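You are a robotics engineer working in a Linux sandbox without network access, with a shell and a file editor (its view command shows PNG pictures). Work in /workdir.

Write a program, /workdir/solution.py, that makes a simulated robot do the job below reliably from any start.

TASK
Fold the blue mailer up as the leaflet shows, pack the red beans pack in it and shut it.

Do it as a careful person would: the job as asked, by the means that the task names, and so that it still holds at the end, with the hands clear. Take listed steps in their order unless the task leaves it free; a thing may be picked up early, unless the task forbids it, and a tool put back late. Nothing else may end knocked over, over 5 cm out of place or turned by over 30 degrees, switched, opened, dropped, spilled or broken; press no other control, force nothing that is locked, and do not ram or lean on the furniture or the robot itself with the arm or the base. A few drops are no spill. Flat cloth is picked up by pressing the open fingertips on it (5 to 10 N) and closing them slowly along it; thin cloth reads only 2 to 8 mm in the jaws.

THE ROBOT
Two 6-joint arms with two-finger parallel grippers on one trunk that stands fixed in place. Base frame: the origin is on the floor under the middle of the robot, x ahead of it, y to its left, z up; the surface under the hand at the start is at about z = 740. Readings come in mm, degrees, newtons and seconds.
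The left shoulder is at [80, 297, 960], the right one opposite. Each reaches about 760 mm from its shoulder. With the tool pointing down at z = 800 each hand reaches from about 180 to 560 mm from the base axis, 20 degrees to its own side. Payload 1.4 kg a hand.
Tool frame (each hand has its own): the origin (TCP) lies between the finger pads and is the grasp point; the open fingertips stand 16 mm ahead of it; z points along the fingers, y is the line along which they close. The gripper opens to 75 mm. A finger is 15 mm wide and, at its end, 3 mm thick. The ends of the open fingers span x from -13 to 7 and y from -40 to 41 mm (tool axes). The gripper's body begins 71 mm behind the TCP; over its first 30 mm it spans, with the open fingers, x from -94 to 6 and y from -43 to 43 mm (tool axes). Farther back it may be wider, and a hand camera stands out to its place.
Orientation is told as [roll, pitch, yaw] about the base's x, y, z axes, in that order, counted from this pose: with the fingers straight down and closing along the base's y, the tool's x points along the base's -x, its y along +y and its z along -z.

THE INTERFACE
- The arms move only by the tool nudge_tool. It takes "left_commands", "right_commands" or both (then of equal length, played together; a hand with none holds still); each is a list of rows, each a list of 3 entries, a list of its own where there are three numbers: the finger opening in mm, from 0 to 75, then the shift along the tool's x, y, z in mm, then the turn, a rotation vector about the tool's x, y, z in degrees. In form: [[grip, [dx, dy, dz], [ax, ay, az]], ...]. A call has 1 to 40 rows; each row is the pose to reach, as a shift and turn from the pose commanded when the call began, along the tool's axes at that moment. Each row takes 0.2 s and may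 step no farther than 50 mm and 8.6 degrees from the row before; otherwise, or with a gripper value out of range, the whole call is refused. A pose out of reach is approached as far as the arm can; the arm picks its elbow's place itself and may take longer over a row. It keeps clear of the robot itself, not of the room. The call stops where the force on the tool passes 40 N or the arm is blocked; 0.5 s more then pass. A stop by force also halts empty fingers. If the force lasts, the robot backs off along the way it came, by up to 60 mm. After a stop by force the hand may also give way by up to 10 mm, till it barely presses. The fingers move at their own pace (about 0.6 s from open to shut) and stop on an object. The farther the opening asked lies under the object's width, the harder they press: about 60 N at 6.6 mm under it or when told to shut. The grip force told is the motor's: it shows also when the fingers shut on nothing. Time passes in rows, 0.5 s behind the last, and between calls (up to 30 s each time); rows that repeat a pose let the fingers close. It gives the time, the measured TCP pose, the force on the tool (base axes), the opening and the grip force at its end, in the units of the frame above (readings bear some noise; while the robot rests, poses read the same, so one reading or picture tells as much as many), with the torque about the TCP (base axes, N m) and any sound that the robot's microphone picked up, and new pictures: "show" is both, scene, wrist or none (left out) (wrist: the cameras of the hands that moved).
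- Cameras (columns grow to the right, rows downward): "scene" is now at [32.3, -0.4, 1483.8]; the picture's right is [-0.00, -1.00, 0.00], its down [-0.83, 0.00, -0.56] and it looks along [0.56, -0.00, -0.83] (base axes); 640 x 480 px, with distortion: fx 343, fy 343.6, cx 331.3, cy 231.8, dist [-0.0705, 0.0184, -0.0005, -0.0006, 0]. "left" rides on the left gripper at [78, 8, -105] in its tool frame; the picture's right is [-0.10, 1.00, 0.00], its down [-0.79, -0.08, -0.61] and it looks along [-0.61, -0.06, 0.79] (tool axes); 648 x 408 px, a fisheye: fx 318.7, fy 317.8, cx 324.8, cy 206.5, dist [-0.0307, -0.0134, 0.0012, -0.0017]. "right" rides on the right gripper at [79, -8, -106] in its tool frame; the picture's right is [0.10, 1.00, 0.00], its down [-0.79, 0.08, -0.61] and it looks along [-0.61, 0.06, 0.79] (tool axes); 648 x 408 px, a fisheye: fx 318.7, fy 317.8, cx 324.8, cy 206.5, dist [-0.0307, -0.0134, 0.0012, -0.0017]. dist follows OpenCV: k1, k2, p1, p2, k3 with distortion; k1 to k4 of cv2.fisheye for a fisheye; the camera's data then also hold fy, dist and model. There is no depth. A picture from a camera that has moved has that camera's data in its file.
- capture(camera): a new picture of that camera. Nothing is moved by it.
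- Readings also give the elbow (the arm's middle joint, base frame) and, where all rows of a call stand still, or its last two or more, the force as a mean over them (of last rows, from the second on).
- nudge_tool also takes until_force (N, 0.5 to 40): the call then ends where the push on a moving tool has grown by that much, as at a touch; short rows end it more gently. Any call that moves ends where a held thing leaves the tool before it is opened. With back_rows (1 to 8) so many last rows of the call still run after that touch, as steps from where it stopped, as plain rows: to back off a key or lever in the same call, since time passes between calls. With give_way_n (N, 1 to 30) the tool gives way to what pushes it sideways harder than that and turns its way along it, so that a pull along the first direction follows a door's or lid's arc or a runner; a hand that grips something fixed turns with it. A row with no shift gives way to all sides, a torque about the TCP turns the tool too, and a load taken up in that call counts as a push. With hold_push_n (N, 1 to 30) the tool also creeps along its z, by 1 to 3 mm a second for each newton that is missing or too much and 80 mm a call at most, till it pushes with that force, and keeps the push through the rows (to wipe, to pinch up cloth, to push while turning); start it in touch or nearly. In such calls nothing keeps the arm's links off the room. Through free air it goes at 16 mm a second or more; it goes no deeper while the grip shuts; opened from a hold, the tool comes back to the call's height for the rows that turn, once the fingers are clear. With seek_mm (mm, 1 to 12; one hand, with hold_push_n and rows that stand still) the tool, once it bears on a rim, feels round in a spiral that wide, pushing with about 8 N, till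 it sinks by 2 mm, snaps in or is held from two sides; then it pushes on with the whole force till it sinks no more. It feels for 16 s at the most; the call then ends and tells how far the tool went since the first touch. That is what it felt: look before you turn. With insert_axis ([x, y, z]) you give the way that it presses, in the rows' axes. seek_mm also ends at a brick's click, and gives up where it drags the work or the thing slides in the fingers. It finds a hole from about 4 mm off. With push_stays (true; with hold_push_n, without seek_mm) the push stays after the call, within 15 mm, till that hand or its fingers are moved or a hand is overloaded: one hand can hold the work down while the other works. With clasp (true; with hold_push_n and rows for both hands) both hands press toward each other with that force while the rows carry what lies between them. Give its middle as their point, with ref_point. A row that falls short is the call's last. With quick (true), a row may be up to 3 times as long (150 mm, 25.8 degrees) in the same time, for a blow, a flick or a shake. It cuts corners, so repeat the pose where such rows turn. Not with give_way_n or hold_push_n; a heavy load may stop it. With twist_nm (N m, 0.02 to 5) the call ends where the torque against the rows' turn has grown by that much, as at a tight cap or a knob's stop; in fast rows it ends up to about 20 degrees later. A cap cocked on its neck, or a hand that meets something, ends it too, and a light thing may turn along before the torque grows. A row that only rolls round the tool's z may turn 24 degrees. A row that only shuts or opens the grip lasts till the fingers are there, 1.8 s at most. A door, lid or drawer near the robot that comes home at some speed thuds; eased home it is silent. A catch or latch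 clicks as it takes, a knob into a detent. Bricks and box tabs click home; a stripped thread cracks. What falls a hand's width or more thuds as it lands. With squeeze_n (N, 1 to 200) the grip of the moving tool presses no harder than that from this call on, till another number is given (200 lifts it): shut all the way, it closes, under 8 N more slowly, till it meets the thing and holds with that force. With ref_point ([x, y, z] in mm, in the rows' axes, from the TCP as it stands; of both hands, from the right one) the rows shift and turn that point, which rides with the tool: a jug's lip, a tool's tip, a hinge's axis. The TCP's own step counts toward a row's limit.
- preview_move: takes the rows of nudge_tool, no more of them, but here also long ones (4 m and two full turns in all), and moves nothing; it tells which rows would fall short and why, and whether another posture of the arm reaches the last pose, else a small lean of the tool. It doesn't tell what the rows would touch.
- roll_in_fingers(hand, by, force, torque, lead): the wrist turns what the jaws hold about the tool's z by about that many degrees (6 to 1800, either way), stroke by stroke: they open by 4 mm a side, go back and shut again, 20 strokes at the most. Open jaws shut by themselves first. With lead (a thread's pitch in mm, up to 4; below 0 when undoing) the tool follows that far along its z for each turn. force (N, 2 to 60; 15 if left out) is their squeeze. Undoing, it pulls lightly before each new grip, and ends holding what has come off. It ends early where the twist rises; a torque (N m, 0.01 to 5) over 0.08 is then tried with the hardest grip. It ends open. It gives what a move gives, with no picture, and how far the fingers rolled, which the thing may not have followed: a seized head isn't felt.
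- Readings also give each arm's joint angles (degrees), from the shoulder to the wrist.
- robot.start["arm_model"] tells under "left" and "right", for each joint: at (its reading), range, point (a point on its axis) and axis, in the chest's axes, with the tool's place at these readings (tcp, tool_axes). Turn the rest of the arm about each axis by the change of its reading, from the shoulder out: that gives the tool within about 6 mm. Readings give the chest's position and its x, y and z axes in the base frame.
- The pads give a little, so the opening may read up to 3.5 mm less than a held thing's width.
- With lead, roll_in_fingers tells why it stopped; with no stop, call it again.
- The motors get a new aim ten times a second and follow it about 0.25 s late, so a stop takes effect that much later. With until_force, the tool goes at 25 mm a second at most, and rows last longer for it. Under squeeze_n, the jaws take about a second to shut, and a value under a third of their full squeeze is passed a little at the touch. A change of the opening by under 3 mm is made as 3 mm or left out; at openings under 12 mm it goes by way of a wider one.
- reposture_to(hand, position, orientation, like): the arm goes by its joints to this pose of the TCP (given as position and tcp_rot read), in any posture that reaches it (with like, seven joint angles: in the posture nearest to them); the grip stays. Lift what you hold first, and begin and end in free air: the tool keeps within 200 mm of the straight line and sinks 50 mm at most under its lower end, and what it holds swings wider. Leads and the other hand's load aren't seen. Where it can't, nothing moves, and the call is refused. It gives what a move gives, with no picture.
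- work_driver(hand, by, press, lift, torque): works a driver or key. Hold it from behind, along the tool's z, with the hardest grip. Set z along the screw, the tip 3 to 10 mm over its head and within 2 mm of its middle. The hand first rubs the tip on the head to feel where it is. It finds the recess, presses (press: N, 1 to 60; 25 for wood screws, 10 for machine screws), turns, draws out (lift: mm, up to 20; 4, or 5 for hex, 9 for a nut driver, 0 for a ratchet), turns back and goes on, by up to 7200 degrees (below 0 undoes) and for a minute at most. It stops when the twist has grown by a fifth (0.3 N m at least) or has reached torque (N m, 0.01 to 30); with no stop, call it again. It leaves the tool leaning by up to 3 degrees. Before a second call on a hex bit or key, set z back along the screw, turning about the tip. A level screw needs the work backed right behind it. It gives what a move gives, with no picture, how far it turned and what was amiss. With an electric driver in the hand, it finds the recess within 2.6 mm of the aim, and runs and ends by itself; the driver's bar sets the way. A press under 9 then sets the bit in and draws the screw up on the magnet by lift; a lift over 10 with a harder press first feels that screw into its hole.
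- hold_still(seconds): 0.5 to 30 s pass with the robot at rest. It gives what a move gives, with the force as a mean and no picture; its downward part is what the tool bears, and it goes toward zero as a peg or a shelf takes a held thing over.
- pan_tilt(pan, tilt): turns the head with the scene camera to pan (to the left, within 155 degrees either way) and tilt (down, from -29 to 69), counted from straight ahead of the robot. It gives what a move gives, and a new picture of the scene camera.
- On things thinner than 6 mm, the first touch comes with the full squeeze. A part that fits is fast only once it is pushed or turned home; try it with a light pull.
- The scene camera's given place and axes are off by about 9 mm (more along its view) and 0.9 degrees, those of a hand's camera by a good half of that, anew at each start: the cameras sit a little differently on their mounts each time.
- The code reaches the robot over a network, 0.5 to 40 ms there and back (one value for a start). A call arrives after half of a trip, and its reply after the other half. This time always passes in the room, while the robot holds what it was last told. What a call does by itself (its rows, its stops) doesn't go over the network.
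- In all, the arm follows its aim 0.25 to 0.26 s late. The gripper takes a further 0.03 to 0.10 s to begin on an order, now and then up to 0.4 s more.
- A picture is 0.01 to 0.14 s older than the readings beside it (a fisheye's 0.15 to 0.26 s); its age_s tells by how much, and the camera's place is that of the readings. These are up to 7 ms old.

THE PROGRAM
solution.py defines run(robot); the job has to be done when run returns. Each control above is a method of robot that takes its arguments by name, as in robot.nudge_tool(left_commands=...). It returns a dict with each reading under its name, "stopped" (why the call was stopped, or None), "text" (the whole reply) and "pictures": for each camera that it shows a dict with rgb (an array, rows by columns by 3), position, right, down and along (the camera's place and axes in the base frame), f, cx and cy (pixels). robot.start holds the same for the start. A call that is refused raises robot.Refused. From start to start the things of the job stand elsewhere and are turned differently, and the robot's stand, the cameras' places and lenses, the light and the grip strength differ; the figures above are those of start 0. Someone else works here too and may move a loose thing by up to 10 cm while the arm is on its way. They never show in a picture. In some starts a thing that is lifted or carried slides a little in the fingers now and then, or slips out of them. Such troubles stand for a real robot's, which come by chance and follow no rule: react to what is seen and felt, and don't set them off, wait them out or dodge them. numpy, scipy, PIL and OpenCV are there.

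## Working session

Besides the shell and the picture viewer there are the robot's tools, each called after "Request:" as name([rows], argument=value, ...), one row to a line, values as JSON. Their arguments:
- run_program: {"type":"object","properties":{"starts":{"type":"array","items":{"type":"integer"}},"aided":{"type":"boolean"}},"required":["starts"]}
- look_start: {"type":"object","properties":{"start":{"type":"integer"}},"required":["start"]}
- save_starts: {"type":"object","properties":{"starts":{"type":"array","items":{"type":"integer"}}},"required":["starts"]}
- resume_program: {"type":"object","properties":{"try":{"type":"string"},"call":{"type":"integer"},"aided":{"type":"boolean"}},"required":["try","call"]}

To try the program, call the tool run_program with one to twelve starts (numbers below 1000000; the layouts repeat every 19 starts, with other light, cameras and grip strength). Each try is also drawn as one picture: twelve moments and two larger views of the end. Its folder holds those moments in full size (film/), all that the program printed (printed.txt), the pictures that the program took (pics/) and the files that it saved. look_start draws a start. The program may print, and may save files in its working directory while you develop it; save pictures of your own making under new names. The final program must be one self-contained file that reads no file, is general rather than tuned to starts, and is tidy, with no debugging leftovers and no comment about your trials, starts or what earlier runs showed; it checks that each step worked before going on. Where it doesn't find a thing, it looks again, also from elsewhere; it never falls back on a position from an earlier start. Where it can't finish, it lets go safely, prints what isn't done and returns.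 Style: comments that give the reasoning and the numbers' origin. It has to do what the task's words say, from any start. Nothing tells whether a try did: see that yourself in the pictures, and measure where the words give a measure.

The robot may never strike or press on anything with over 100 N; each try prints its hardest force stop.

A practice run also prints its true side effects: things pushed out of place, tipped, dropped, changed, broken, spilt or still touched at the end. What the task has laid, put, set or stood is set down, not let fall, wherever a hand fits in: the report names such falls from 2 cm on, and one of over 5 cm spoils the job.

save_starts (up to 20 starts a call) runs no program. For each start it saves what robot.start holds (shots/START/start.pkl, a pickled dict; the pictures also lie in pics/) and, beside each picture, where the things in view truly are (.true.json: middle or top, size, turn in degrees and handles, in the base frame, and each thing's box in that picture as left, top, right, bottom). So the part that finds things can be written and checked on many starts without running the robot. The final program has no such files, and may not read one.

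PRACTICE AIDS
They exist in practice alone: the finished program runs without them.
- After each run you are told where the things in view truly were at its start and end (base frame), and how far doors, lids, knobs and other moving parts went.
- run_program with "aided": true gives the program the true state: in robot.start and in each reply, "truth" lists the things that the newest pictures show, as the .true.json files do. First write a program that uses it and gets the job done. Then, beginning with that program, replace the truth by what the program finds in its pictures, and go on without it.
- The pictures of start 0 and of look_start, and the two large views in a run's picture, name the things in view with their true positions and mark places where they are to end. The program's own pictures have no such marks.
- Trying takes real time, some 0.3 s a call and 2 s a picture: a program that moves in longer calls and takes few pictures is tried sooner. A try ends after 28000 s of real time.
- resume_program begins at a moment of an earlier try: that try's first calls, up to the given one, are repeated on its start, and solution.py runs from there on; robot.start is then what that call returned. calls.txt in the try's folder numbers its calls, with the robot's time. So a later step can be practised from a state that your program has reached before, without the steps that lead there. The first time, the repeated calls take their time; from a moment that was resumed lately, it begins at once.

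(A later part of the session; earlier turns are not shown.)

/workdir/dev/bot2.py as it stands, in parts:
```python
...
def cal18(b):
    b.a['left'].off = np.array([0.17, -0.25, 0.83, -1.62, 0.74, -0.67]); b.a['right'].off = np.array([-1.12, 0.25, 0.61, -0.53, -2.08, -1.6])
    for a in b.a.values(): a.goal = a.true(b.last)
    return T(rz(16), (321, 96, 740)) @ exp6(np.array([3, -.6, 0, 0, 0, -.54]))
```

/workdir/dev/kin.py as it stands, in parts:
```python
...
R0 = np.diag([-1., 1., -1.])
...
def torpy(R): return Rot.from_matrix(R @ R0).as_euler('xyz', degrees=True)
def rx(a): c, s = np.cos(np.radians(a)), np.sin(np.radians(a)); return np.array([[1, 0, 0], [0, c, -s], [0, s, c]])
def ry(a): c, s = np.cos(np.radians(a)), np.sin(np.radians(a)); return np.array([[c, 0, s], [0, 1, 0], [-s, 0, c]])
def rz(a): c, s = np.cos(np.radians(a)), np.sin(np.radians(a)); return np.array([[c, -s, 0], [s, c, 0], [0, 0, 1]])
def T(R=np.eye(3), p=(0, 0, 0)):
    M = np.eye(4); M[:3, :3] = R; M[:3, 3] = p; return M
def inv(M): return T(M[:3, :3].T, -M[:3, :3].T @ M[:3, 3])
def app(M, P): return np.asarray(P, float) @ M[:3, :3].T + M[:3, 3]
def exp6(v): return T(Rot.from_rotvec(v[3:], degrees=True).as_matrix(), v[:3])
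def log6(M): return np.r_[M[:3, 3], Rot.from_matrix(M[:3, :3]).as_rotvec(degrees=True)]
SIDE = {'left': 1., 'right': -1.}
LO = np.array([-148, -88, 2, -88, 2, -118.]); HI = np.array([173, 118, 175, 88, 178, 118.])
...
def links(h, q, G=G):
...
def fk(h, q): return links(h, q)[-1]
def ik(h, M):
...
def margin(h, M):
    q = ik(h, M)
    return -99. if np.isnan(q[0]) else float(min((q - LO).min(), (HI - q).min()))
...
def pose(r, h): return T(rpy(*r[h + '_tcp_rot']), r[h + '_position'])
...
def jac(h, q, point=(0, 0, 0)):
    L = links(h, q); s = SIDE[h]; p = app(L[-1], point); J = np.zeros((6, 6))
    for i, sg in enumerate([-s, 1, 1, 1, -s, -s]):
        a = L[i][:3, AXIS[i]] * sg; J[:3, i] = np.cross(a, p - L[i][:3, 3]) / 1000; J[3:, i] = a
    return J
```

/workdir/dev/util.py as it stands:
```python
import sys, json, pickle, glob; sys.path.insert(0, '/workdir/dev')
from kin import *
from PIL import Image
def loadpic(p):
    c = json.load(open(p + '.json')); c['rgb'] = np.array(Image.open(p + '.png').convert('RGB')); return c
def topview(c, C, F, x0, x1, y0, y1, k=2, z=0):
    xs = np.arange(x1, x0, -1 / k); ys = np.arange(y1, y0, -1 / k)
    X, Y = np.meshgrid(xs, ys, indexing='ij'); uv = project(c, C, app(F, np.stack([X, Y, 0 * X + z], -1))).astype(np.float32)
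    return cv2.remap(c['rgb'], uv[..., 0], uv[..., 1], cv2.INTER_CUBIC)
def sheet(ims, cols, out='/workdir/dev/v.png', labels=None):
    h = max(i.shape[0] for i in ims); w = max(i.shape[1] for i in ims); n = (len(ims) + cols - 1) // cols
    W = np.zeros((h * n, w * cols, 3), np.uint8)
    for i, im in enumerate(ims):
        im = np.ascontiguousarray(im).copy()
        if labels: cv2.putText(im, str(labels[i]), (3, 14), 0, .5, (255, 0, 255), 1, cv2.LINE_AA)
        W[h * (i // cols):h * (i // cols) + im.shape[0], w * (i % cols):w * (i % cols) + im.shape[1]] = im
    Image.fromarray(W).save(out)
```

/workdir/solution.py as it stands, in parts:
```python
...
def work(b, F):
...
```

View /workdir/dev/v.png

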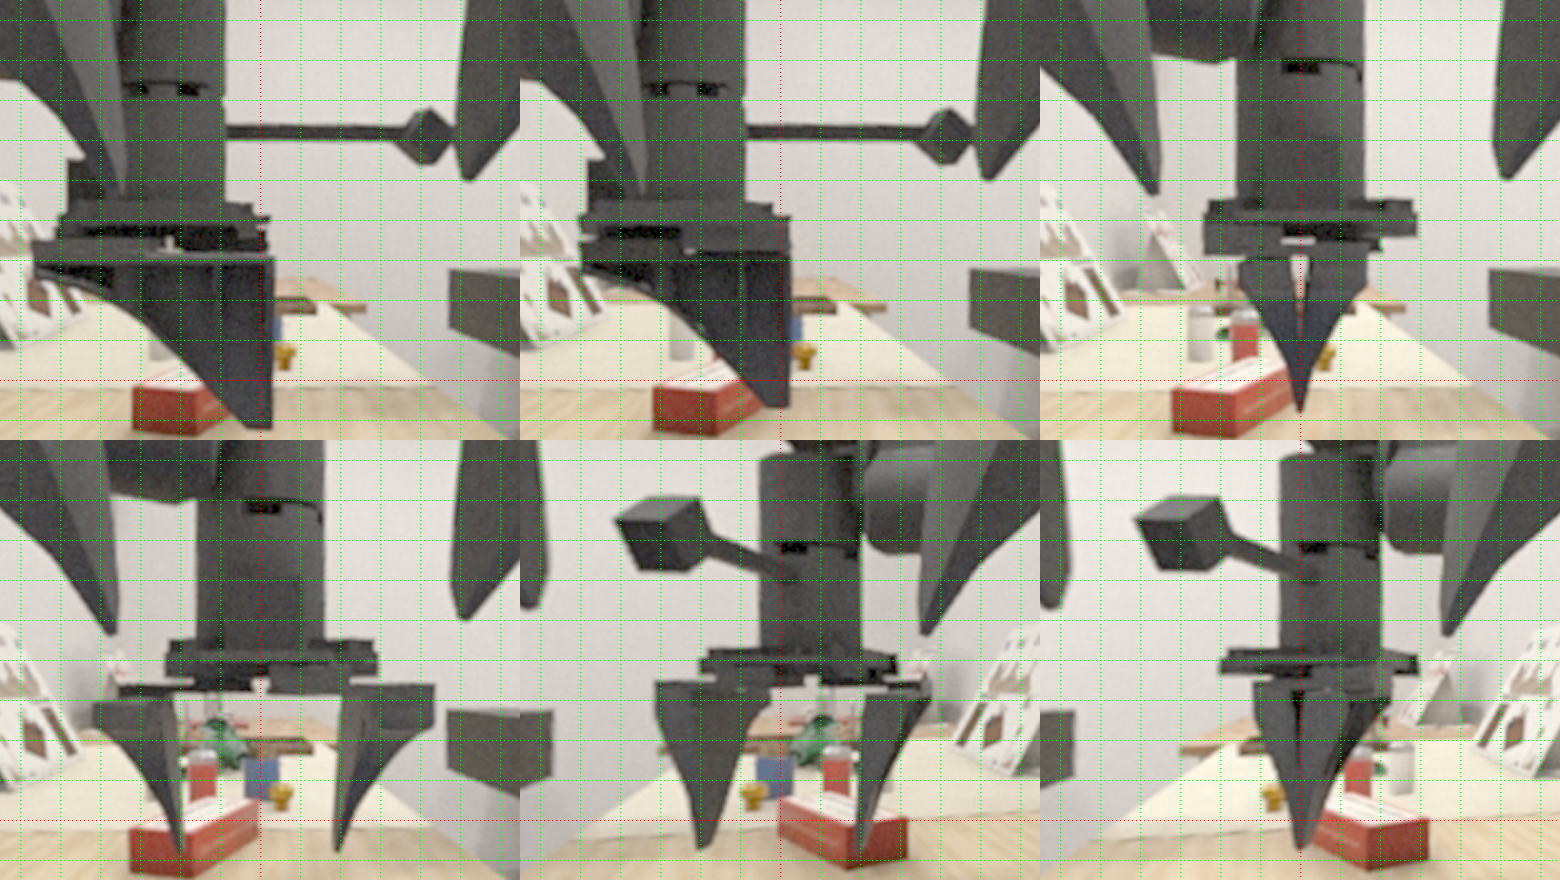

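```bash
cd /workdir/dev
cat > box.py <<'E'
MID = 1.4
def whole(half): return half + [(x, -y) for x, y in half[::-1]]
EAR = [(57.5, 94.8), (114.2, 94.8), (114.2, 97.5), (112.9, 119.7), (98.7, 144.4), (61.3, 144.4)]
PANELS = {
    'floor': (None, None, whole([(-54.1, 98.2), (54.1, 98.2)])),
    'front': ('floor', ('-x', -54.1), whole([(-54.1, 94.8), (-116.7, 94.8), (-116.7, 11), (-113, 9.5), (-108, 5), (-106.7, .1)])),
    'back': ('floor', ('+x', 54.1), whole([(54.1, 94.8), (116.9, 94.8)])),
    'lid': ('back', ('+x', 116.9), whole([(116.9, 86.8), (221, 86.8)])),
    'tuck': ('lid', ('+x', 221), whole([(221, 82), (258, 81.8), (267.5, 78.7), (274.2, 71.7), (277.5, 62)]))}
for s, t in ((1, 'L'), (-1, 'R')):
    for name, parent, y, outline in (
            ('fear', 'front', 94.8, [(-x, y) for x, y in EAR]), ('bear', 'back', 94.8, EAR),
            ('wing', 'lid', 86.8, [(119.5, 86.8), (123.7, 101.8), (130.9, 113.2), (141.7, 124.5), (163.5, 140.2), (195.5, 140.3), (214.6, 86.8)]),
            ('outer', 'floor', 98.2, [(-55, 98.2), (-55, 161.2), (55, 161.2), (55, 98.2)]),
            ('top', 'outer' + t, 161.2, [(-52, 161.2), (-51, 168.1), (51, 168.1), (52, 161.2)]),
            ('inner', 'top' + t, 168.1, [(-51, 168.1), (-47.9, 228.5), (47.9, 228.5), (51, 168.1)])):
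        PANELS[name + t] = (parent, ('+y' if s > 0 else '-y', s * y), [(a, s * b) for a, b in outline])
def frames(fold):
    out = {}
    for name, (parent, hinge, _) in PANELS.items():
        if parent is None: out[name] = np.eye(4); continue
        way, where = hinge; a = fold.get(name, 0.) * (1 if way[0] == '+' else -1)
        R, p = (ry(-a), np.array([where, 0, MID])) if way[1] == 'x' else (rx(a), np.array([0, where, MID]))
        out[name] = out[parent] @ T(R, p - R @ p)
    return out
E
cat > geo.py <<'E'
from util import *
from scipy.spatial import ConvexHull
exec(open('/workdir/dev/box.py').read())
def panel_points(poly):
    P = np.array(poly, float); pts = []
    for a, b in zip(P, np.roll(P, -1, 0)): pts += list(np.linspace(a, b, int(np.linalg.norm(b - a) / 2.5) + 2))
    g = np.stack(np.meshgrid(np.arange(P[:, 0].min(), P[:, 0].max(), 4.), np.arange(P[:, 1].min(), P[:, 1].max(), 4.)), -1).reshape(-1, 2)
    pts += [p for p in g if cv2.pointPolygonTest(P.astype(np.float32), (float(p[0]), float(p[1])), False) > 0]
    return np.c_[np.array(pts), np.full(len(pts), MID)]
PP = {k: panel_points(v[2]) for k, v in PANELS.items()}
def boxv(x, y, z): return np.array([(a, b, c) for a in x for b in y for c in z], float)
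def cyl(c, r, z): return np.array([(c[0] + r * np.cos(t), c[1] + r * np.sin(t), k) for t in np.arange(12) * np.pi / 6 for k in z])
def sec(z, x0, t): return [(6, 0, z), (6, t, z), (x0, 0, z), (x0, t, z)]
FING = {'tip': np.array(sec(16, -5, 2) + sec(-8, -30, 7.5), float), 'fing': np.array(sec(-8, -30, 7.5) + sec(-36, -66, 17), float), 'base': np.array(sec(-36, -66, 17) + sec(-48, -96, 25) + sec(-62, -96, 25), float)}
BODY = {'plate': boxv((-96, 6), (-45, 45), (-62, -90)), 'motor': cyl((-44, 0), 30, (-88, -190)), 'cam': boxv((71, 99), (-22, 22), (-107, -137)), 'stalk': boxv((-16, 80), (-14, 14), (-119, -129))}
_H = {}
def hull(k, V):
    if k not in _H: h = ConvexHull(V); _H[k] = (np.unique(np.round(h.equations, 6), axis=0), h.simplices, V)
    return _H[k]
def hand_parts(h, M, g, arm=True):
    """M: fingertip-middle pose (base frame). -> name: (pose, hull)"""
    M = M @ T(p=(-.5, 0, -16)); out = {}
    for k, V in FING.items():
        out[k + '+'] = (M @ T(p=(0, g / 2, 0)), hull(k + '+', V)); out[k + '-'] = (M @ T(p=(0, -g / 2, 0)), hull(k + '-', V * (1, -1, 1)))
    for k, V in BODY.items(): out[k] = (M, hull(k, V))
    q = ik(h, M)
    if arm and not np.isnan(q[0]):
        L = links(h, q)
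        out['j5'] = (L[3], hull('j5', boxv((-75, 30), (-32, 32), (-35, 105))))
        out['fore'] = (L[2], hull('fore', boxv((-90, -30), (-35, 35), (0, 245))))
    return out
def dist(part, P):
    M, (E, _, _) = part; X = app(inv(M), P); return (X @ E[:, :3].T + E[:, 3]).max(1).min()
def surf(part):
    M, (_, S, V) = part; w = np.array([(a, b, 4 - a - b) for a in range(5) for b in range(5 - a)]) / 4
    return app(M, np.einsum('wk,skd->swd', w, V[S]).reshape(-1, 3))
def clear(h, M, g, F, fold, other=None, extra=None):
    parts = hand_parts(h, M, g); fr = frames(fold); out = {}
    obs = {k: app(F @ fr[k], P) for k, P in PP.items()}
    if extra: obs.update(extra)
    for k, p in parts.items():
        V = app(p[0], p[1][2]); out[k, 'table'] = V[:, 2].min() - 740; c = V.mean(0); r = np.linalg.norm(V - c, axis=1).max()
        S = surf(p); out[k, 'beam'] = np.max([S[:, 0] - 150, 787 - S[:, 2], S[:, 2] - 850], 0).min()
        for n, P in obs.items():
            P = P[np.linalg.norm(P - c, axis=1) < r + 25]
            if len(P): out[k, n] = dist(p, P) - (MID if n in PP else 0)
    if other:
        O = np.vstack([surf(p) for p in hand_parts(*other).values()])
        for k, p in parts.items(): out[k, 'other'] = dist(p, O)
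    return out
def draw(F, fold, hands, az=-150, el=30, k=1.3, size=(520, 440), centre=(0, 0, 70)):
    V = (rz(az) @ ry(-el)); V = np.array([V[:, 1], -V[:, 2], V[:, 0]]); tris = []; fr = frames(fold); Fi = inv(F)
    for n, (_, _, poly) in PANELS.items():
        P = np.array(poly, float); P = app(fr[n], np.c_[P, np.full(len(P), MID)]); c = P.mean(0)
        for a, b in zip(P, np.roll(P, -1, 0)): tris.append((np.array([c, a, b]), (70, 120, 220)))
    for i, (h, M, g) in enumerate(hands):
        for n, (X, (_, S, Vt)) in hand_parts(h, M, g).items():
            W = app(Fi @ X, Vt)
            for s in S: tris.append((W[s], (200, 120, 90) if h == 'left' else (120, 190, 110)))
    im = np.full((size[1], size[0], 3), 235, np.uint8); Z = np.full(im.shape[:2], -1e9); X, Y = np.meshgrid(np.arange(size[0]), np.arange(size[1]))
    for P, col in tris:
        Q = (P - centre) @ V.T; n = np.cross(Q[1] - Q[0], Q[2] - Q[0]); n /= np.linalg.norm(n) + 1e-9
        if abs(n[2]) < .01: continue
        uv = Q[:, :2] * k + np.array(size) / 2; m = np.zeros(im.shape[:2], np.uint8); cv2.fillConvexPoly(m, np.round(uv).astype(np.int32), 1); m = m > 0
        z = Q[0, 2] - (n[0] * (X[m] - uv[0, 0]) + n[1] * (Y[m] - uv[0, 1])) / k / n[2]; z = np.clip(z, Q[:, 2].min(), Q[:, 2].max()); ok = z > Z[m]; idx = (Y[m][ok], X[m][ok])
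        Z[idx] = z[ok]; im[idx] = np.array(col) * (.45 + .55 * abs(n @ (.3, -.5, .81)))
    return im
def report(tag, h, seq, F, other=None, extra=None, lim=8):
    """seq: list of (M, g, fold)"""
    worst = {}; mg = []
    for i, (M, g, fold) in enumerate(seq):
        mg.append(margin(h, M @ T(p=(-.5, 0, -16))))
        for k, v in clear(h, M, g, F, fold, other, extra).items():
            if v < worst.get(k, (1e9,))[0]: worst[k] = (v, i)
    near = sorted((v, i, k) for k, (v, i) in worst.items() if v < (lim if k[1] != 'other' else 25))
    print('%s: joint margin %.0f@%d; ' % (tag, min(mg), np.argmin(mg)) + ', '.join('%s/%s %.0f@%d' % (*k, v, i) for v, i, k in near[:10]))
E
cat > t.py <<'E'
from geo import *
F=T(p=(330,60,740))
def O(yaw,lx,ly): return Rot.from_rotvec((-ly,lx,0),degrees=True).as_matrix()@rz(yaw)@R0
fold=dict(front=95,back=95,fearR=60,bearR=60)
H=('left',F@T(O(-90,-15,28),(-5,45,3)),0)
M=F@T(O(0,-30,-25),(-12,-66,47))
report('hold','left',[(H[1],0,fold)],F)
fold.update(outerR=90,topR=12,innerR=95)
report('roll','right',[(M,75,fold)],F,H)
sheet([draw(F,fold,[H,('right',M,75)],az) for az in (-180,-120,-60)],3)
E
time python3 t.py
```

```text
hold: joint margin 29@0; plate/front -3@0, tip-/floor -2@0, base-/front -1@0, tip+/floor -1@0, tip-/table -0@0, tip+/table 0@0, j5/tuck 4@0, fing-/front 6@0, base-/fearL 7@0, plate/fearL 7@0
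roll: joint margin 36@0; fing-/fearR -3@0, base-/wingR -3@0, tip-/fearR -3@0, tip-/outerR 0@0, base+/lid 2@0, plate/wingR 2@0, base+/tuck 3@0, plate/lid 5@0, plate/tuck 6@0, fing-/outerR 7@0
real	0m1.308s
user	0m1.463s
sys	0m0.036s
```

View /workdir/dev/v.png

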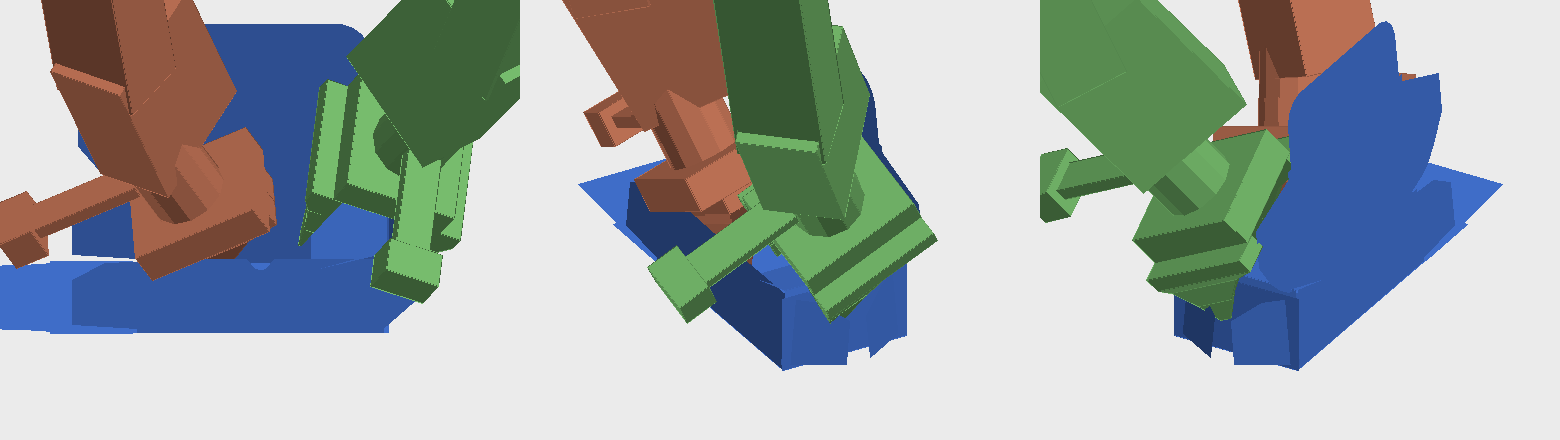

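```bash
cd /workdir/dev; cat > poses.py <<'E'
MIRROR = np.diag([1., -1, 1, 1])
def cs(a): return np.cos(np.radians(a)), np.sin(np.radians(a))
def hand(p, turn=0, lean=(0, 0), pad=0):
    R = Rot.from_rotvec((-lean[1], lean[0], 0), degrees=True).as_matrix() @ rz(-turn) @ R0
    return T(R, p) @ T(p=(0, -pad, 0))
def world(h, F, M): return F @ (M if h == 'left' else MIRROR @ M @ MIRROR)
def front_at(a, r, y, out=0.):
    c, s = cs(a); return np.array([-54.1 - r * c - out * s, y, MID + r * s - out * c])
def back_at(a, r, y, out=0.): return front_at(a, r, y, out) * (-1, 1, 1)
E
cat > t.py <<'E'
from geo import *
exec(open('poses.py').read())
np.set_printoptions(precision=0)
for xc,yc in ((328,60),(368,60)):
  F=T(p=(xc,yc,740)); L=lambda M:world('left',F,M); R=lambda M:world('right',F,M); print(xc,yc)
  H=('left',L(hand((42,-25,5),90,(12,35))),0)
  report('hold1','left',[(H[1],0,{})],F)
  seq=[(R(hand((-128,25,1),90,(-6,0),-20)),40,{})]+[(R(hand(front_at(a,63,25),90,(-6+.55*a,0),-20)),40,dict(front=a)) for a in range(0,56,11)]
  report('pivot','right',seq,F,H)
  seq=[(R(hand(front_at(a,63,25)+(5,0,-14),90,(-20,0),-20)),40,dict(front=a)) for a in range(20,71,10)]+[(R(hand(front_at(a,48,25,1.5),90,(-20,0),-20)),40,dict(front=a)) for a in range(80,101,10)]
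  report('push','right',seq,F,H)
  H=('left',L(hand((-78,45,5),90,(0,25),-37.5)),75)
  report('rock','left',[(L(hand(front_at(45,24,45,-4),90,(-20,25),-37.5)),75,dict(front=45)),(H[1],75,dict(back=85))],F)
  def bp(a):
    r=np.interp(a,(100,150),(190,110)); return R(hand(back_at(a,r,62,np.interp(a,(40,90,130),(14,8,3))),0,(np.interp(a,(60,120),(-25,5)),np.interp(a,(80,130),(62,45)))))
  report('lift','right',[(bp(a),0,dict(back=a)) for a in range(35,86,10)],F,H)
  H=('left',L(hand((0,208,5),90,(0,30))),75)
  report('side','left',[(H[1],75,dict(back=a,front=40)) for a in (40,90,120,150,165)],F)
  report('over','right',[(bp(a),0,dict(back=a,front=35)) for a in range(85,171,10)],F,H)
  def fp(a): return R(hand(front_at(a,50,-40,np.interp(a,(40,90),(8,3))),90,(np.interp(a,(40,100,170),(-35,-22,-15)),10)))
  report('fover','right',[(fp(a),0,dict(back=100,front=a)) for a in range(40,171,10)],F,H)
sheet([draw(F,dict(back=a),[H,('right',bp(a),0)],-140,k=.9) for a in (45,95,155)],3)
E
python3 t.py
```

```text
328 60
hold1: joint margin 52@0; tip+/floor -0@0, tip-/floor -0@0, tip+/table 1@0, tip-/table 2@0, tip+/back 7@0
pivot: joint margin 15@6; j5/other -27@6, fore/other -5@6, tip+/front -1@6, tip+/table 1@0, motor/other 2@6, tip-/front 2@0, tip-/table 5@0, plate/other 6@6, base-/other 12@6, fing-/other 20@6
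push: joint margin 50@8; tip+/front -1@5, j5/other 7@8, fing+/front 8@0
rock: joint margin 22@0; tip-/front -1@0, tip+/floor -0@1, fing-/front 2@0, tip+/table 3@1, tip-/table 3@1
lift: joint margin 40@5; tip+/tuck -5@2, tip-/tuck -3@4, fing+/tuck -3@5, fing-/tuck -1@0
side: joint margin 23@0; tip+/innerL -0@0, tip-/innerL -0@0, tip+/table 2@0, tip-/table 2@0
over: joint margin 40@0; tip+/tuck -4@0, fing+/tuck -3@0, tip-/tuck -2@0, tip+/lid -1@5, tip-/lid -1@5, fing-/tuck -1@1, tip-/wingR 4@4, fing-/wingR 4@4, fing-/lid 4@4, fing+/lid 5@4
fover: joint margin 55@0; plate/beam -18@0, cam/beam -6@0, motor/beam -6@0, tip-/front -2@0, tip+/front 0@11, stalk/beam 5@0, fing+/front 6@0, fing-/front 6@0, tip+/floor 7@13, tip-/floor 7@13
368 60
hold1: joint margin 51@0; tip+/floor -0@0, tip-/floor -0@0, tip+/table 1@0, tip-/table 2@0, tip+/back 7@0
pivot: joint margin 6@6; j5/other -30@5, fore/other -5@6, tip+/front -1@6, tip+/table 1@0, motor/other 2@6, tip-/front 2@0, tip-/table 5@0, plate/other 6@6, base-/other 12@6, fing-/other 20@6
push: joint margin 49@8; tip+/front -1@5, j5/other 5@8, fing+/front 8@0
rock: joint margin 29@0; tip-/front -1@0, tip+/floor -0@1, fing-/front 2@0, tip+/table 3@1, tip-/table 3@1
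lift: joint margin 39@5; tip+/tuck -5@2, tip-/tuck -3@4, fing+/tuck -3@5, fing-/tuck -1@0
side: joint margin 24@0; tip+/innerL -0@0, tip-/innerL -0@0, tip+/table 2@0, tip-/table 2@0
over: joint margin 39@0; tip+/tuck -4@0, fing+/tuck -3@0, tip-/tuck -2@0, tip+/lid -1@5, tip-/lid -1@5, fing-/tuck -1@1, tip-/wingR 4@4, fing-/wingR 4@4, fing-/lid 4@4, fing+/lid 5@4
fover: joint margin 53@13; tip-/front -2@0, tip+/front 0@11, fing+/front 6@0, fing-/front 6@0, tip+/floor 7@13, tip-/floor 7@13, fing+/other 22@12, fing-/other 22@12
```

```bash
cd /workdir/dev; cat > bot3.py <<'E'
import time, pickle
HANDS = ('left', 'right')
OTHER = {'left': 'right', 'right': 'left'}
TIP = np.array([0.5, 0, 16.])
LAG = np.array([.22, .7, .6, .42, .42, .38])
KP = np.array([80, 80, 80, 10, 10, 10.])
class Trouble(Exception): pass
def between(A, B, t):
    return T(A[:3, :3] @ Rot.from_rotvec(t * Rot.from_matrix(A[:3, :3].T @ B[:3, :3]).as_rotvec()).as_matrix(), A[:3, 3] + t * (B[:3, 3] - A[:3, 3]))
def gap(A, B):
    v = log6(inv(A) @ B); return np.linalg.norm(v[:3]), np.linalg.norm(v[3:])
class Arm:
    def __init__(s, h, r):
        s.h = h; s.cmd = pose(r, h); s.off = np.zeros(6); s.grip = float(r[h + '_opening']); s.way = np.zeros(6); s.trim = np.zeros(6); s.dz = 0.
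        s.goal = s.tip(r); s.force = np.zeros(3)
    def tip(s, r): return T(p=(0, 0, s.dz)) @ fk(s.h, ik(s.h, pose(r, s.h)) + s.off) @ T(p=TIP)
    def joints(s, M): return ik(s.h, T(p=(0, 0, -s.dz)) @ M @ T(p=-TIP))
    def command(s, M, force):
        q = s.joints(M); way = np.clip(s.way + (q - s.joints(s.goal)) / .15, -1, 1)
        c = q - s.off + LAG * way + s.trim + np.degrees(jac(s.h, q, TIP)[:3].T @ force / KP)
        if np.isnan(c).any() or min((c - LO).min(), (HI - c).min()) < .5: raise Trouble('out of reach %s %s %s' % (s.h, M[:3, 3], c))
        s.way, s.goal, s.force = way, M, force
        return fk(s.h, c)
class Bot:
    def __init__(s, robot):
        s.r = robot; s.last = robot.start; s.log = []; s.n = 0; s.F = np.eye(4); s.fold = {}; s.tag = 'start'
        s.arm = {h: Arm(h, s.last) for h in HANDS}
    def call(s, name, **kw):
        r = getattr(s.r, name)(**kw); s.n += 1; s.last = {**s.last, 'stopped': None, 'pictures': {}, **r}
        for l in r['text'].split('\n'):
            if 'short' in l or 'sound' in l: print(s.n, s.tag, l)
        return s.last
    def note(s):
        d = {k: v for k, v in s.last.items() if k != 'text'}
        d.update(arm={h: dict(vars(a)) for h, a in s.arm.items()}, tag=s.tag, n=s.n, F=s.F.copy(), fold=dict(s.fold)); s.log.append(d)
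    def save(s): pickle.dump(s.log, open('log.pkl', 'wb'))
    def cap(s, cam): r = s.call('capture', camera=cam); s.note(); return r['pictures'][cam]
    def wait(s, t): s.call('hold_still', seconds=t); s.note()
    def at(s, h, p, turn=0, lean=(0, 0), grip=0, pad=0, force=(0, 0, 0)):
        return world(h, s.F, hand(p, turn, lean, pad * grip / 2)), grip, s.F[:3, :3] @ (np.array(force, float) * (1, SIDE[h], 1))
    def trace(s, h, M, grip): pass
    def move(s, ways, step=35, turn=7, rest=0, show=None, **kw):
        m = max(len(w) for w in ways.values())
        ways = {h: [(s.arm[h].goal, s.arm[h].grip, s.arm[h].force)] + list(w) + [w[-1]] * (m - len(w)) for h, w in ways.items()}
        rows = {h: [(s.arm[h].cmd, s.arm[h].grip)] for h in ways}
        for i in range(m):
            n = max(int(np.ceil(max(*np.divide(gap(w[i][0], w[i + 1][0]), (step, turn)), np.linalg.norm(w[i + 1][2] - w[i][2]) / 4, .1))) for w in ways.values())
            for k in range(1, n + 1):
                new = {}
                for h, w in ways.items():
                    (A, ga, fa), (B, gb, fb) = w[i], w[i + 1]; M = between(A, B, k / n); g = ga + (gb - ga) * k / n
                    new[h] = s.arm[h].command(M, fa + (fb - fa) * k / n), g; s.arm[h].grip = gb; s.trace(h, M, g)
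                parts = max(int(np.ceil(max(*np.divide(gap(rows[h][-1][0], new[h][0]), (49, 8.4)), .1))) for h in ways)
                for h in ways:
                    A = rows[h][-1][0]; rows[h] += [(between(A, new[h][0], j / parts), new[h][1]) for j in range(1, parts + 1)]
        rows = {h: r[1:] + r[-1:] * rest for h, r in rows.items()}; count = len(next(iter(rows.values())))
        for a in range(0, count, 40):
            args = {h + '_commands': [[float(g), v[:3].tolist(), v[3:].tolist()] for v, g in ((log6(inv(s.arm[h].cmd) @ M), g) for M, g in r[a:a + 40])] for h, r in rows.items()}
            if show and a + 40 >= count: args['show'] = show
            r = s.call('nudge_tool', **args, **kw)
            for h in rows: s.arm[h].cmd = rows[h][a:a + 40][-1][0] if not r['stopped'] else pose(r, h)
            if r['stopped']:
                for h in rows: s.arm[h].goal = s.arm[h].tip(r); s.arm[h].force = np.zeros(3)
            s.note()
            if r['stopped']: raise Trouble('%s: %s' % (s.tag, r['stopped']))
        return r
E
cat > aid.py <<'E'
def things(r): return {t['name'].replace('blue mailer ', ''): t for t in r.get('truth', [])}
def true_frame(r):
    m = things(r)['blue mailer']; return T(rz(m['yaw'] + 90), (m['centre'][0], m['centre'][1], 740))
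SEEN = {}
def angles(r):
    t = things(r); m = t.get('blue mailer'); out = ''
    if m and SEEN.get('M') != (m['centre'], m['yaw'], m['tilt']): SEEN['M'] = (m['centre'], m['yaw'], m['tilt']); out = 'M(%d %d %d)%d t%d ' % (*m['centre'], m['yaw'] + 90, m['tilt'])
    for k, v in sorted(t.items()):
        if 'now' in v and abs(v['now'] - SEEN.get(k, 0)) > .9: SEEN[k] = v['now']; out += '%s=%d ' % (''.join(w[0] for w in k.split()), round(v['now']))
    return out
def tell(b, tag, *hs):
    f = lambda v: '(%s)' % ' '.join('%.0f' % x for x in v)
    print(b.n, tag, ' '.join('%s%s e%s F%s' % (h[0], f((inv(b.F) @ b.arm[h].tip(b.last))[:3, 3] * (1, SIDE[h], 1)), f(b.F[:3, :3].T @ (b.arm[h].tip(b.last) - b.arm[h].goal)[:3, 3] * (1, SIDE[h], 1)), f(b.F[:3, :3].T @ b.last[h + '_ft_force'] * (1, SIDE[h], 1))) for h in hs), '|', angles(b.last))
def locate(b): b.F = true_frame(b.last) @ exp6(np.array([3, -.6, 0, 0, 0, -.3]))
def begin(robot):
    b = robot.Bot(robot) if hasattr(robot, 'Bot') else Bot(robot)
    if RESUME:
        for h in HANDS: vars(b.arm[h]).update({k: np.array(v) if isinstance(v, list) else v for k, v in RESUME['arm'][h].items()})
        b.n = RESUME['n']; b.F = np.array(RESUME['F']); b.fold = RESUME['fold']
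    else:
        b.arm['left'].off = np.array([0.17, -0.25, 0.83, -1.62, 0.74, -0.67]); b.arm['right'].off = np.array([-1.12, 0.25, 0.61, -0.53, -2.08, -1.6])
        for a in b.arm.values(): a.goal = a.tip(b.last)
        locate(b)
    return b
def run(robot):
    b = begin(robot); t0 = time.time()
    try: work(b)
    except Trouble as e:
        print('TROUBLE', e); b.cap('scene'); tell(b, 'end', *HANDS)
    finally: b.save(); print('real %.0f' % (time.time() - t0))
E
cat > mk.py <<'E'
import sys, pickle, glob, numpy as np, subprocess
# mk.py exp.py [run call]
res = None
if len(sys.argv) > 2:
    L = pickle.load(open(glob.glob('/workdir/runs/%03d_*/log.pkl' % int(sys.argv[2]))[0], 'rb')); d = [x for x in L if x['n'] == int(sys.argv[3])][-1]
    cv = lambda v: v.tolist() if isinstance(v, np.ndarray) else (float(v) if isinstance(v, np.floating) else v)
    res = dict(n=d['n'], F=cv(d['F']), fold={k: float(v) for k, v in d['fold'].items()}, arm={h: {k: cv(v) for k, v in a.items()} for h, a in d['arm'].items()})
src = ''.join(open('/workdir/dev/' + f).read() for f in ('kin.py', 'box.py', 'poses.py', 'bot3.py', 'aid.py', 'ops.py', sys.argv[1])) + '\nRESUME = %r\n' % res
compile(src, 's', 'exec'); open('/workdir/solution.py', 'w').write(src)
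E
cat > dry.py <<'E'
# dry run of solution.py against the clearance model: dry.py [xc yc] [tag to draw]
from geo import *
import io, contextlib
ns = {}; exec(open('/workdir/solution.py').read(), ns)
xc, yc = (float(v) for v in sys.argv[1:3]) if len(sys.argv) > 2 else (330, 60)
F0 = T(p=(xc, yc, 740)); rec = []
class DBot(ns['Bot']):
    def trace(s, h, M, g): rec.append((s.tag, h, M, g, dict(s.fold), s.F.copy(), (ns['OTHER'][h], s.arm[ns['OTHER'][h]].goal, s.arm[ns['OTHER'][h]].grip)))
    def save(s): pass
class Fake:
    Bot = DBot; clock = 0
    def __init__(s): s.start = pickle.load(open('/workdir/shots/18/start.pkl', 'rb'))
    def __getattr__(s, n):
        def f(**kw):
            Fake.clock += .5 + kw.get('seconds', 0) + .2 * len(kw.get('left_commands', kw.get('right_commands', [])))
            return dict(text='', stopped=None, pictures=dict(scene=None, left=None, right=None))
        return f
def loc(b): b.F = F0.copy()
ns['locate'] = loc; ns['tell'] = lambda *a: None; ns['DRY'] = True
if ns['RESUME']: F0 = np.array(ns['RESUME']['F'])
ns['run'](Fake()); print('sim time %.0f' % Fake.clock)
groups = {}
for r in rec: groups.setdefault((r[0], r[1]), []).append(r)
for (tag, h), rs in groups.items():
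    worst = {}; mg = [margin(h, r[2] @ T(p=(-.5, 0, -16))) for r in rs]
    for i, r in enumerate(rs):
        for k, v in clear(h, r[2], r[3], r[5], r[4], r[6], ns.get('EXTRA')).items():
            k = (k[0].rstrip('+-'), k[1])
            if v < worst.get(k, (1e9,))[0]: worst[k] = (v, i)
    near = sorted((v, i, k) for k, (v, i) in worst.items() if v < (5 if k[1] != 'other' else 20) and k != ('tip', 'table') and k != ('tip', 'floor'))
    print('%s %s n%d J%.0f: ' % (tag, h[0], len(rs), min(mg)) + ', '.join('%s/%s %.0f@%d' % (*k, v, i) for v, i, k in near[:7]))
if len(sys.argv) > 3:
    rs = [r for r in rec if r[0] == sys.argv[3]]; idx = [int(v) for v in sys.argv[5:]]
    sheet([draw(rs[i][5], rs[i][4], [rs[i][1:4], rs[i][6]], float(sys.argv[4]), k=1.) for i in idx], 3)
E
cat > t.py <<'E'
from geo import *
exec(open('poses.py').read())
F=T(p=(345,60,740)); L=lambda M:world('left',F,M); R=lambda M:world('right',F,M)
for W,Hn in (('right','left'),('left','right')):
 for turn in (0,45,90):
  for lean in ((0,45),(15,40),(25,35),(10,52)):
   for wl in (0,10):
    H=(Hn,world(Hn,F,hand((45,-25,5),turn,lean)),0); M=world(W,F,hand(front_at(50,63,25),90,(20,wl),-20))
    c=clear(W,M,40,F,dict(front=50),H); c2=clear(*H,F,{})
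    print(W,turn,lean,wl,'other %.0f'%min(v for k,v in c.items() if k[1]=='other'),'table %.0f'%min(v for k,v in c2.items() if k[1]=='table' and k[0][:3] not in('tip','fin')),'J %.0f %.0f'%(margin(Hn,H[1]@T(p=(0,0,-16))),margin(W,M@T(p=(0,0,-16)))))
E
python3 t.py | awk '$7>18 || $6>18' | head -40
```

```text
right 0 (0, 45) 0 other -10 table 28 J 46 18
right 0 (0, 45) 10 other -6 table 28 J 46 31
right 0 (15, 40) 0 other -11 table 11 J 45 18
right 0 (15, 40) 10 other -12 table 11 J 45 31
right 0 (25, 35) 0 other -15 table -1 J 27 18
right 0 (25, 35) 10 other 1 table -1 J 27 31
right 0 (10, 52) 0 other -5 table 2 J 36 18
right 0 (10, 52) 10 other 3 table 2 J 36 31
right 45 (0, 45) 0 other -26 table 31 J 48 18
right 45 (0, 45) 10 other 1 table 31 J 48 31
right 45 (15, 40) 0 other -14 table 31 J 45 18
right 45 (15, 40) 10 other 2 table 31 J 45 31
right 45 (25, 35) 0 other -9 table 31 J 27 18
right 45 (25, 35) 10 other 1 table 31 J 27 31
right 45 (10, 52) 0 other -5 table 20 J 36 18
right 45 (10, 52) 10 other 17 table 20 J 36 31
right 90 (0, 45) 0 other -29 table 22 J 49 18
right 90 (0, 45) 10 other -13 table 22 J 49 31
right 90 (15, 40) 0 other -28 table 28 J 46 18
right 90 (15, 40) 10 other -10 table 28 J 46 31
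right 90 (25, 35) 0 other -18 table 32 J 32 18
right 90 (25, 35) 10 other -12 table 32 J 32 31
right 90 (10, 52) 0 other -24 table -1 J 37 18
right 90 (10, 52) 10 other 8 table -1 J 37 31
left 0 (0, 45) 0 other -10 table 28 J 52 31
left 0 (0, 45) 10 other -6 table 28 J 52 39
left 0 (15, 40) 0 other -10 table 11 J 47 31
left 0 (15, 40) 10 other -12 table 11 J 47 39
left 0 (25, 35) 0 other 1 table -1 J 20 31
left 0 (25, 35) 10 other 1 table -1 J 20 39
left 0 (10, 52) 0 other -5 table 2 J 40 31
left 0 (10, 52) 10 other 3 table 2 J 40 39
left 45 (0, 45) 0 other -19 table 31 J 54 31
left 45 (0, 45) 10 other 8 table 31 J 54 39
left 45 (15, 40) 0 other -10 table 31 J 47 31
left 45 (15, 40) 10 other 17 table 31 J 47 39
left 45 (25, 35) 0 other -12 table 31 J 16 31
left 45 (25, 35) 10 other 15 table 31 J 16 39
left 45 (10, 52) 0 other 3 table 20 J 41 31
left 45 (10, 52) 10 other 27 table 20 J 41 39
```

```bash
cd /workdir/dev; cat > ops.py <<'E'
def lerp(a, xs, ys): return float(np.interp(a, xs, ys))
def lift_off(b, h, dz=70, grip=None):
    a = b.arm[h]; g = a.grip if grip is None else grip
    return [(a.goal, a.grip, np.zeros(3)), (T(p=(0, 0, dz)) @ a.goal, g, np.zeros(3))]
def press(b, h, p, turn, lean, grip, newton, pad=0, above=40):
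    p = np.array(p, float)
    return [b.at(h, p + (0, 0, above), turn, lean, grip, pad), b.at(h, p + (0, 0, 6), turn, lean, grip, pad), b.at(h, p, turn, lean, grip, pad, (0, 0, -2)), b.at(h, p, turn, lean, grip, pad, (0, 0, -newton))]
def home(b, h): return [b.at(h, (-40, 230, 190), 45, (0, 10), b.arm[h].grip)]
def raise_front(b, w='left'):
    h = OTHER[w]; b.tag = 'front0'
    at = lambda p, lo=0, f=(0, 0, 0): b.at(w, p, 90, (-4, lo), 40, -1, f)
    b.move({h: press(b, h, (45, -25, 5), 45, (12, 42), 0, 18, above=60), w: [at((-128, 25, 70)), at((-128, 25, 8)), at((-128, 25, 0), 0, (0, 0, -2))]})
    b.tag = 'front1'
    b.move({w: [at((-116, 25, 0), 0, (1, 0, -2)), at((-116, 25, 0), 0, (9, 0, -1))]}, step=6); tell(b, 'edge', w)
    def arc(a):
        Q = 3.7 * min(a / 15, 1); P = min(9, 3.7 / np.tan(np.radians(min(a, 89)))); c, s = cs(a)
        return at(front_at(a, 62.6, 25) - (0, 0, lerp(a, (35, 75), (1.4, 14))), lerp(a, (20, 60), (0, 10)), (P * c + Q * s, 0, Q * c - P * s))
    for A in (range(4, 21, 4), range(25, 41, 5), range(45, 66, 7), range(72, 101, 7)):
        b.move({w: [arc(a) for a in A]}, show='wrist'); tell(b, 'arc', w)
    b.wait(2)
    b.move({w: [at(front_at(a, 62.6, 25, 3) - (0, 0, 14), 10) for a in (80, 60, 45)] + [at((-118, 25, 35), 10), at((-118, 25, 75), 10)]}, show='wrist'); tell(b, 'free', w)
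    b.fold['front'] = 45
    b.move({h: lift_off(b, h) + home(b, h)})
def back_pusher(b, w, a, newton=1.3):
    r = lerp(a, (100, 150), (190, 110)); c, s = cs(a); f = newton * 190 / r
    return b.at(w, back_at(a, r, 62, lerp(a, (40, 90, 130), (16, 10, 3))), 0, (lerp(a, (60, 120), (-25, 5)), lerp(a, (80, 130), (62, 45))), force=(-f * s, 0, f * c))
def raise_back(b, w='right'):
    h = OTHER[w]; b.tag = 'tip'
    rock = lambda a, lx, f: b.at(h, front_at(a, 24, 45, -3.5), 90, (lx, 25), 75, -1, (0, 0, -f))
    b.move({h: [b.at(h, (-70, 45, 75), 90, (-20, 25), 75, -1), rock(50, -20, 0), rock(35, -20, 1), rock(20, -20, 3), rock(0, -20, 8), rock(0, -20, 12)]}, step=20, show='both'); tell(b, 'tipped', h)
    b.tag = 'under'; b.fold['back'] = 45
    p = back_at(27, 190, 62, 16)
    b.move({w: [b.at(w, p + (-20, 130, 60), 0, (-25, 50)), b.at(w, p + (0, 60, 0), 0, (-25, 62)), b.at(w, p, 0, (-25, 62))]}, show='both'); tell(b, 'under', w)
    b.tag = 'lift'
    b.move({w: [back_pusher(b, w, a, .5) for a in (35, 42)]}); tell(b, 'touch', w)
    b.move({h: [rock(0, -10, 16), rock(0, 0, 20), rock(0, 2, 24)]}, turn=4, show='both'); tell(b, 'rocked', h)
    b.fold.update(back=85, front=0)
    b.move({w: [back_pusher(b, w, a) for a in range(50, 91, 10)]}, show='scene'); tell(b, 'up', w)
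    b.wait(2)
    b.move({w: [back_pusher(b, w, a, 0) for a in (75, 60, 45, 35)]}, show='scene'); tell(b, 'down', w)
    b.fold.update(back=45, front=40); b.tag = 'unrock'
    b.move({h: [rock(0, 0, 5), rock(15, -5, 0), rock(45, -10, 0), b.at(h, (-70, 45, 80), 90, (-5, 25), 75, -1)]}, show='scene'); tell(b, 'let go', h)
def overfold(b, w='right'):
    h = OTHER[w]; b.tag = 'side'
    b.move({h: [b.at(h, (-10, 200, 90), 90, (0, 30), 75)] + press(b, h, (0, 208, 5), 90, (0, 30), 75, 24)})
    b.tag = 'over'; b.fold['back'] = 0
    for A in (range(45, 96, 10), range(105, 136, 10), range(143, 168, 8)):
        b.move({w: [back_pusher(b, w, a) for a in A]}, show='scene'); tell(b, 'over', w)
    b.wait(7); b.cap('scene'); tell(b, 'held', w)
    b.move({w: [back_pusher(b, w, a, 0) for a in range(155, 79, -10)] + [b.at(w, (90, 170, 190), 0, (-10, 50))]}, show='scene'); tell(b, 'free', w)
    b.fold['back'] = 97; b.tag = 'to front'
    def fp(a, f=4.): 
        c, s = cs(a); return b.at(w, front_at(a, lerp(a, (40, 90), (58, 50)), -40, lerp(a, (40, 90), (11, 3))), 90, (lerp(a, (40, 170), (-22, -15)), 10), force=(f * s, 0, f * c))
    b.move({w: [b.at(w, (-40, 190, 170), 45, (-10, 25)), b.at(w, (-110, 20, 110), 90, (-15, 10)), b.at(w, (-125, -40, 60), 90, (-18, 10)), b.at(w, (-120, -40, 22), 90, (-22, 10))]})
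    b.tag = 'fover'
    for A in (range(40, 91, 10), range(100, 141, 10), range(150, 171, 10)):
        b.move({w: [fp(a, lerp(a, (40, 90), (0, 4))) for a in A]}, show='scene'); tell(b, 'fover', w)
    b.wait(7); b.cap('scene'); tell(b, 'held', w)
    b.move({w: [fp(a, 0) for a in range(155, 79, -15)] + [b.at(w, (-75, -40, 90), 90, (-15, 10))]}); b.fold['front'] = 97; b.tag = 'away'
    b.move({w: [b.at(w, (-80, 100, 130), 90, (-10, 15))] + home(b, w), h: lift_off(b, h) + home(b, h)}, show='scene'); tell(b, 'free', w)
E
cat > e5.py <<'E'
def work(b):
    b.tag = 'touch'
    b.move({h: home(b, h) for h in HANDS})
    b.move({h: [b.at(h, (-30, 262, 30), 45, (0, 0))] for h in HANDS})
    for f in (0, 3, 6, 10, 16, 3):
        b.move({h: [b.at(h, (-30, 262, -4), 45, (0, 0), force=(0, 0, -f))] for h in HANDS}, step=10, rest=2)
        print(f, [('%.1f %.1f' % (b.arm[h].tip(b.last)[2, 3] - 740, b.last[h + '_ft_force'][2])) for h in HANDS])
    for h in HANDS: b.arm[h].dz = 4.; b.arm[h].goal = b.arm[h].tip(b.last)
    b.move({h: lift_off(b, h) + home(b, h) for h in HANDS}); b.tag = 'drag'
    b.move({'left': press(b, 'left', (20, 20, 3), 45, (0, 0), 75, 10, above=80)})
    b.F = T(p=(335, 60, 740))
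    b.move({'left': [b.at('left', (20, 20, 3), 45, (0, 0), 75, force=(0, 0, -10))]}, step=10, turn=3, rest=1)
    b.move({'left': lift_off(b, 'left')}, show='scene'); tell(b, 'dragged', 'left'); locate(b)
    raise_front(b); b.cap('scene'); locate(b)
    raise_back(b); locate(b)
    overfold(b)
E
python3 mk.py e5.py && python3 dry.py 335 60
```

```text
0 ['236.1 -0.4', '242.8 -0.2']
3 ['236.1 -0.4', '242.8 -0.2']
6 ['236.1 -0.4', '242.8 -0.2']
10 ['236.1 -0.4', '242.8 -0.2']
16 ['236.1 -0.4', '242.8 -0.2']
3 ['236.1 -0.4', '242.8 -0.2']
TROUBLE out of reach left [ 304.7  144.6 1015.1] [28.6 13.3 78.4 88.7 90.7 28.1]
real 0
sim time 12
touch l n28 J9: 
touch r n28 J7: 
```

```bash
cd /workdir/dev; python3 - <<'E'
s=open('dry.py').read()
s=s.replace("    def save(s): pass","""    def save(s): pass
    def note(s):
        for h, a in s.arm.items():
            M = fk(h, a.joints(a.goal) - a.off); s.last[h + '_position'] = M[:3, 3]; s.last[h + '_tcp_rot'] = torpy(M[:3, :3])""")
open('dry.py','w').write(s)
s=open('ops.py').read()
s=s.replace("(-40, 230, 190), 45, (0, 10)","(-40, 220, 160), 45, (-15, 15)")
open('ops.py','w').write(s)
E
python3 mk.py e5.py && python3 dry.py 335 60 | tail -n +7
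```

```text
real 0
sim time 98
touch l n34 J14: 
touch r n34 J11: 
drag l n19 J33: tip/back 1@10
front0 r n15 J48: plate/other -13@3, base/other -1@2, tip/back 4@10, fing/other 4@4, tip/other 5@4, motor/other 7@3
front0 l n15 J37: j5/other -16@2, tip/front -0@10, base/other 11@4, plate/other 12@4, fing/other 17@4
front1 l n29 J41: tip/front -2@2
front1 r n16 J47: tip/back 4@0
tip l n12 J21: fing/front -8@9, tip/front -4@8, base/front -1@10
under r n14 J36: 
lift r n14 J39: tip/tuck -4@6, fing/tuck -1@6, cam/wingR 2@12
lift l n7 J23: fing/front -8@0, tip/front -5@5, base/front -1@0
unrock l n10 J32: tip/front -4@0, fing/front -2@4
side l n15 J23: tip/innerL -0@8
over r n28 J39: 
to front r n21 J44: plate/beam -13@20, cam/beam 2@20, motor/beam 2@20
fover r n22 J46: tip/front -2@1, plate/beam -1@0
away r n20 J47: 
away l n20 J23: tip/innerL -0@0
```

```bash
cd /workdir/dev; python3 - <<'E'
s=open('ops.py').read()
s=s.replace("""    b.move({h: press(b, h, (45, -25, 5), 45, (12, 42), 0, 18, above=60), w: [at((-128, 25, 70)), at((-128, 25, 8)), at((-128, 25, 0), 0, (0, 0, -2))]})""",
"""    b.move({w: [at((-128, 40, 70), 10)]})
    b.move({h: press(b, h, (45, -25, 5), 45, (12, 42), 0, 18, above=60), w: [at((-128, 25, 50)), at((-128, 25, 8)), at((-128, 25, 0), 0, (0, 0, -2))]})""")
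s=s.replace("(lerp(a, (40, 170), (-22, -15)), 10)","(lerp(a, (40, 90, 170), (-14, -22, -15)), 10)")
s=s.replace("b.at(w, (-125, -40, 60), 90, (-18, 10)), b.at(w, (-120, -40, 22), 90, (-22, 10))","b.at(w, (-120, -40, 65), 90, (-14, 10)), b.at(w, (-116, -40, 25), 90, (-14, 10))")
open('ops.py','w').write(s)
E
python3 mk.py e5.py && python3 dry.py 335 60 | grep -E "front0|to front|fover"
```

```text
front0 l n22 J40: tip/front -0@17
front0 r n15 J48: tip/back 4@10
to front r n21 J44: plate/beam 2@20
fover r n22 J46: tip/front -2@1
```

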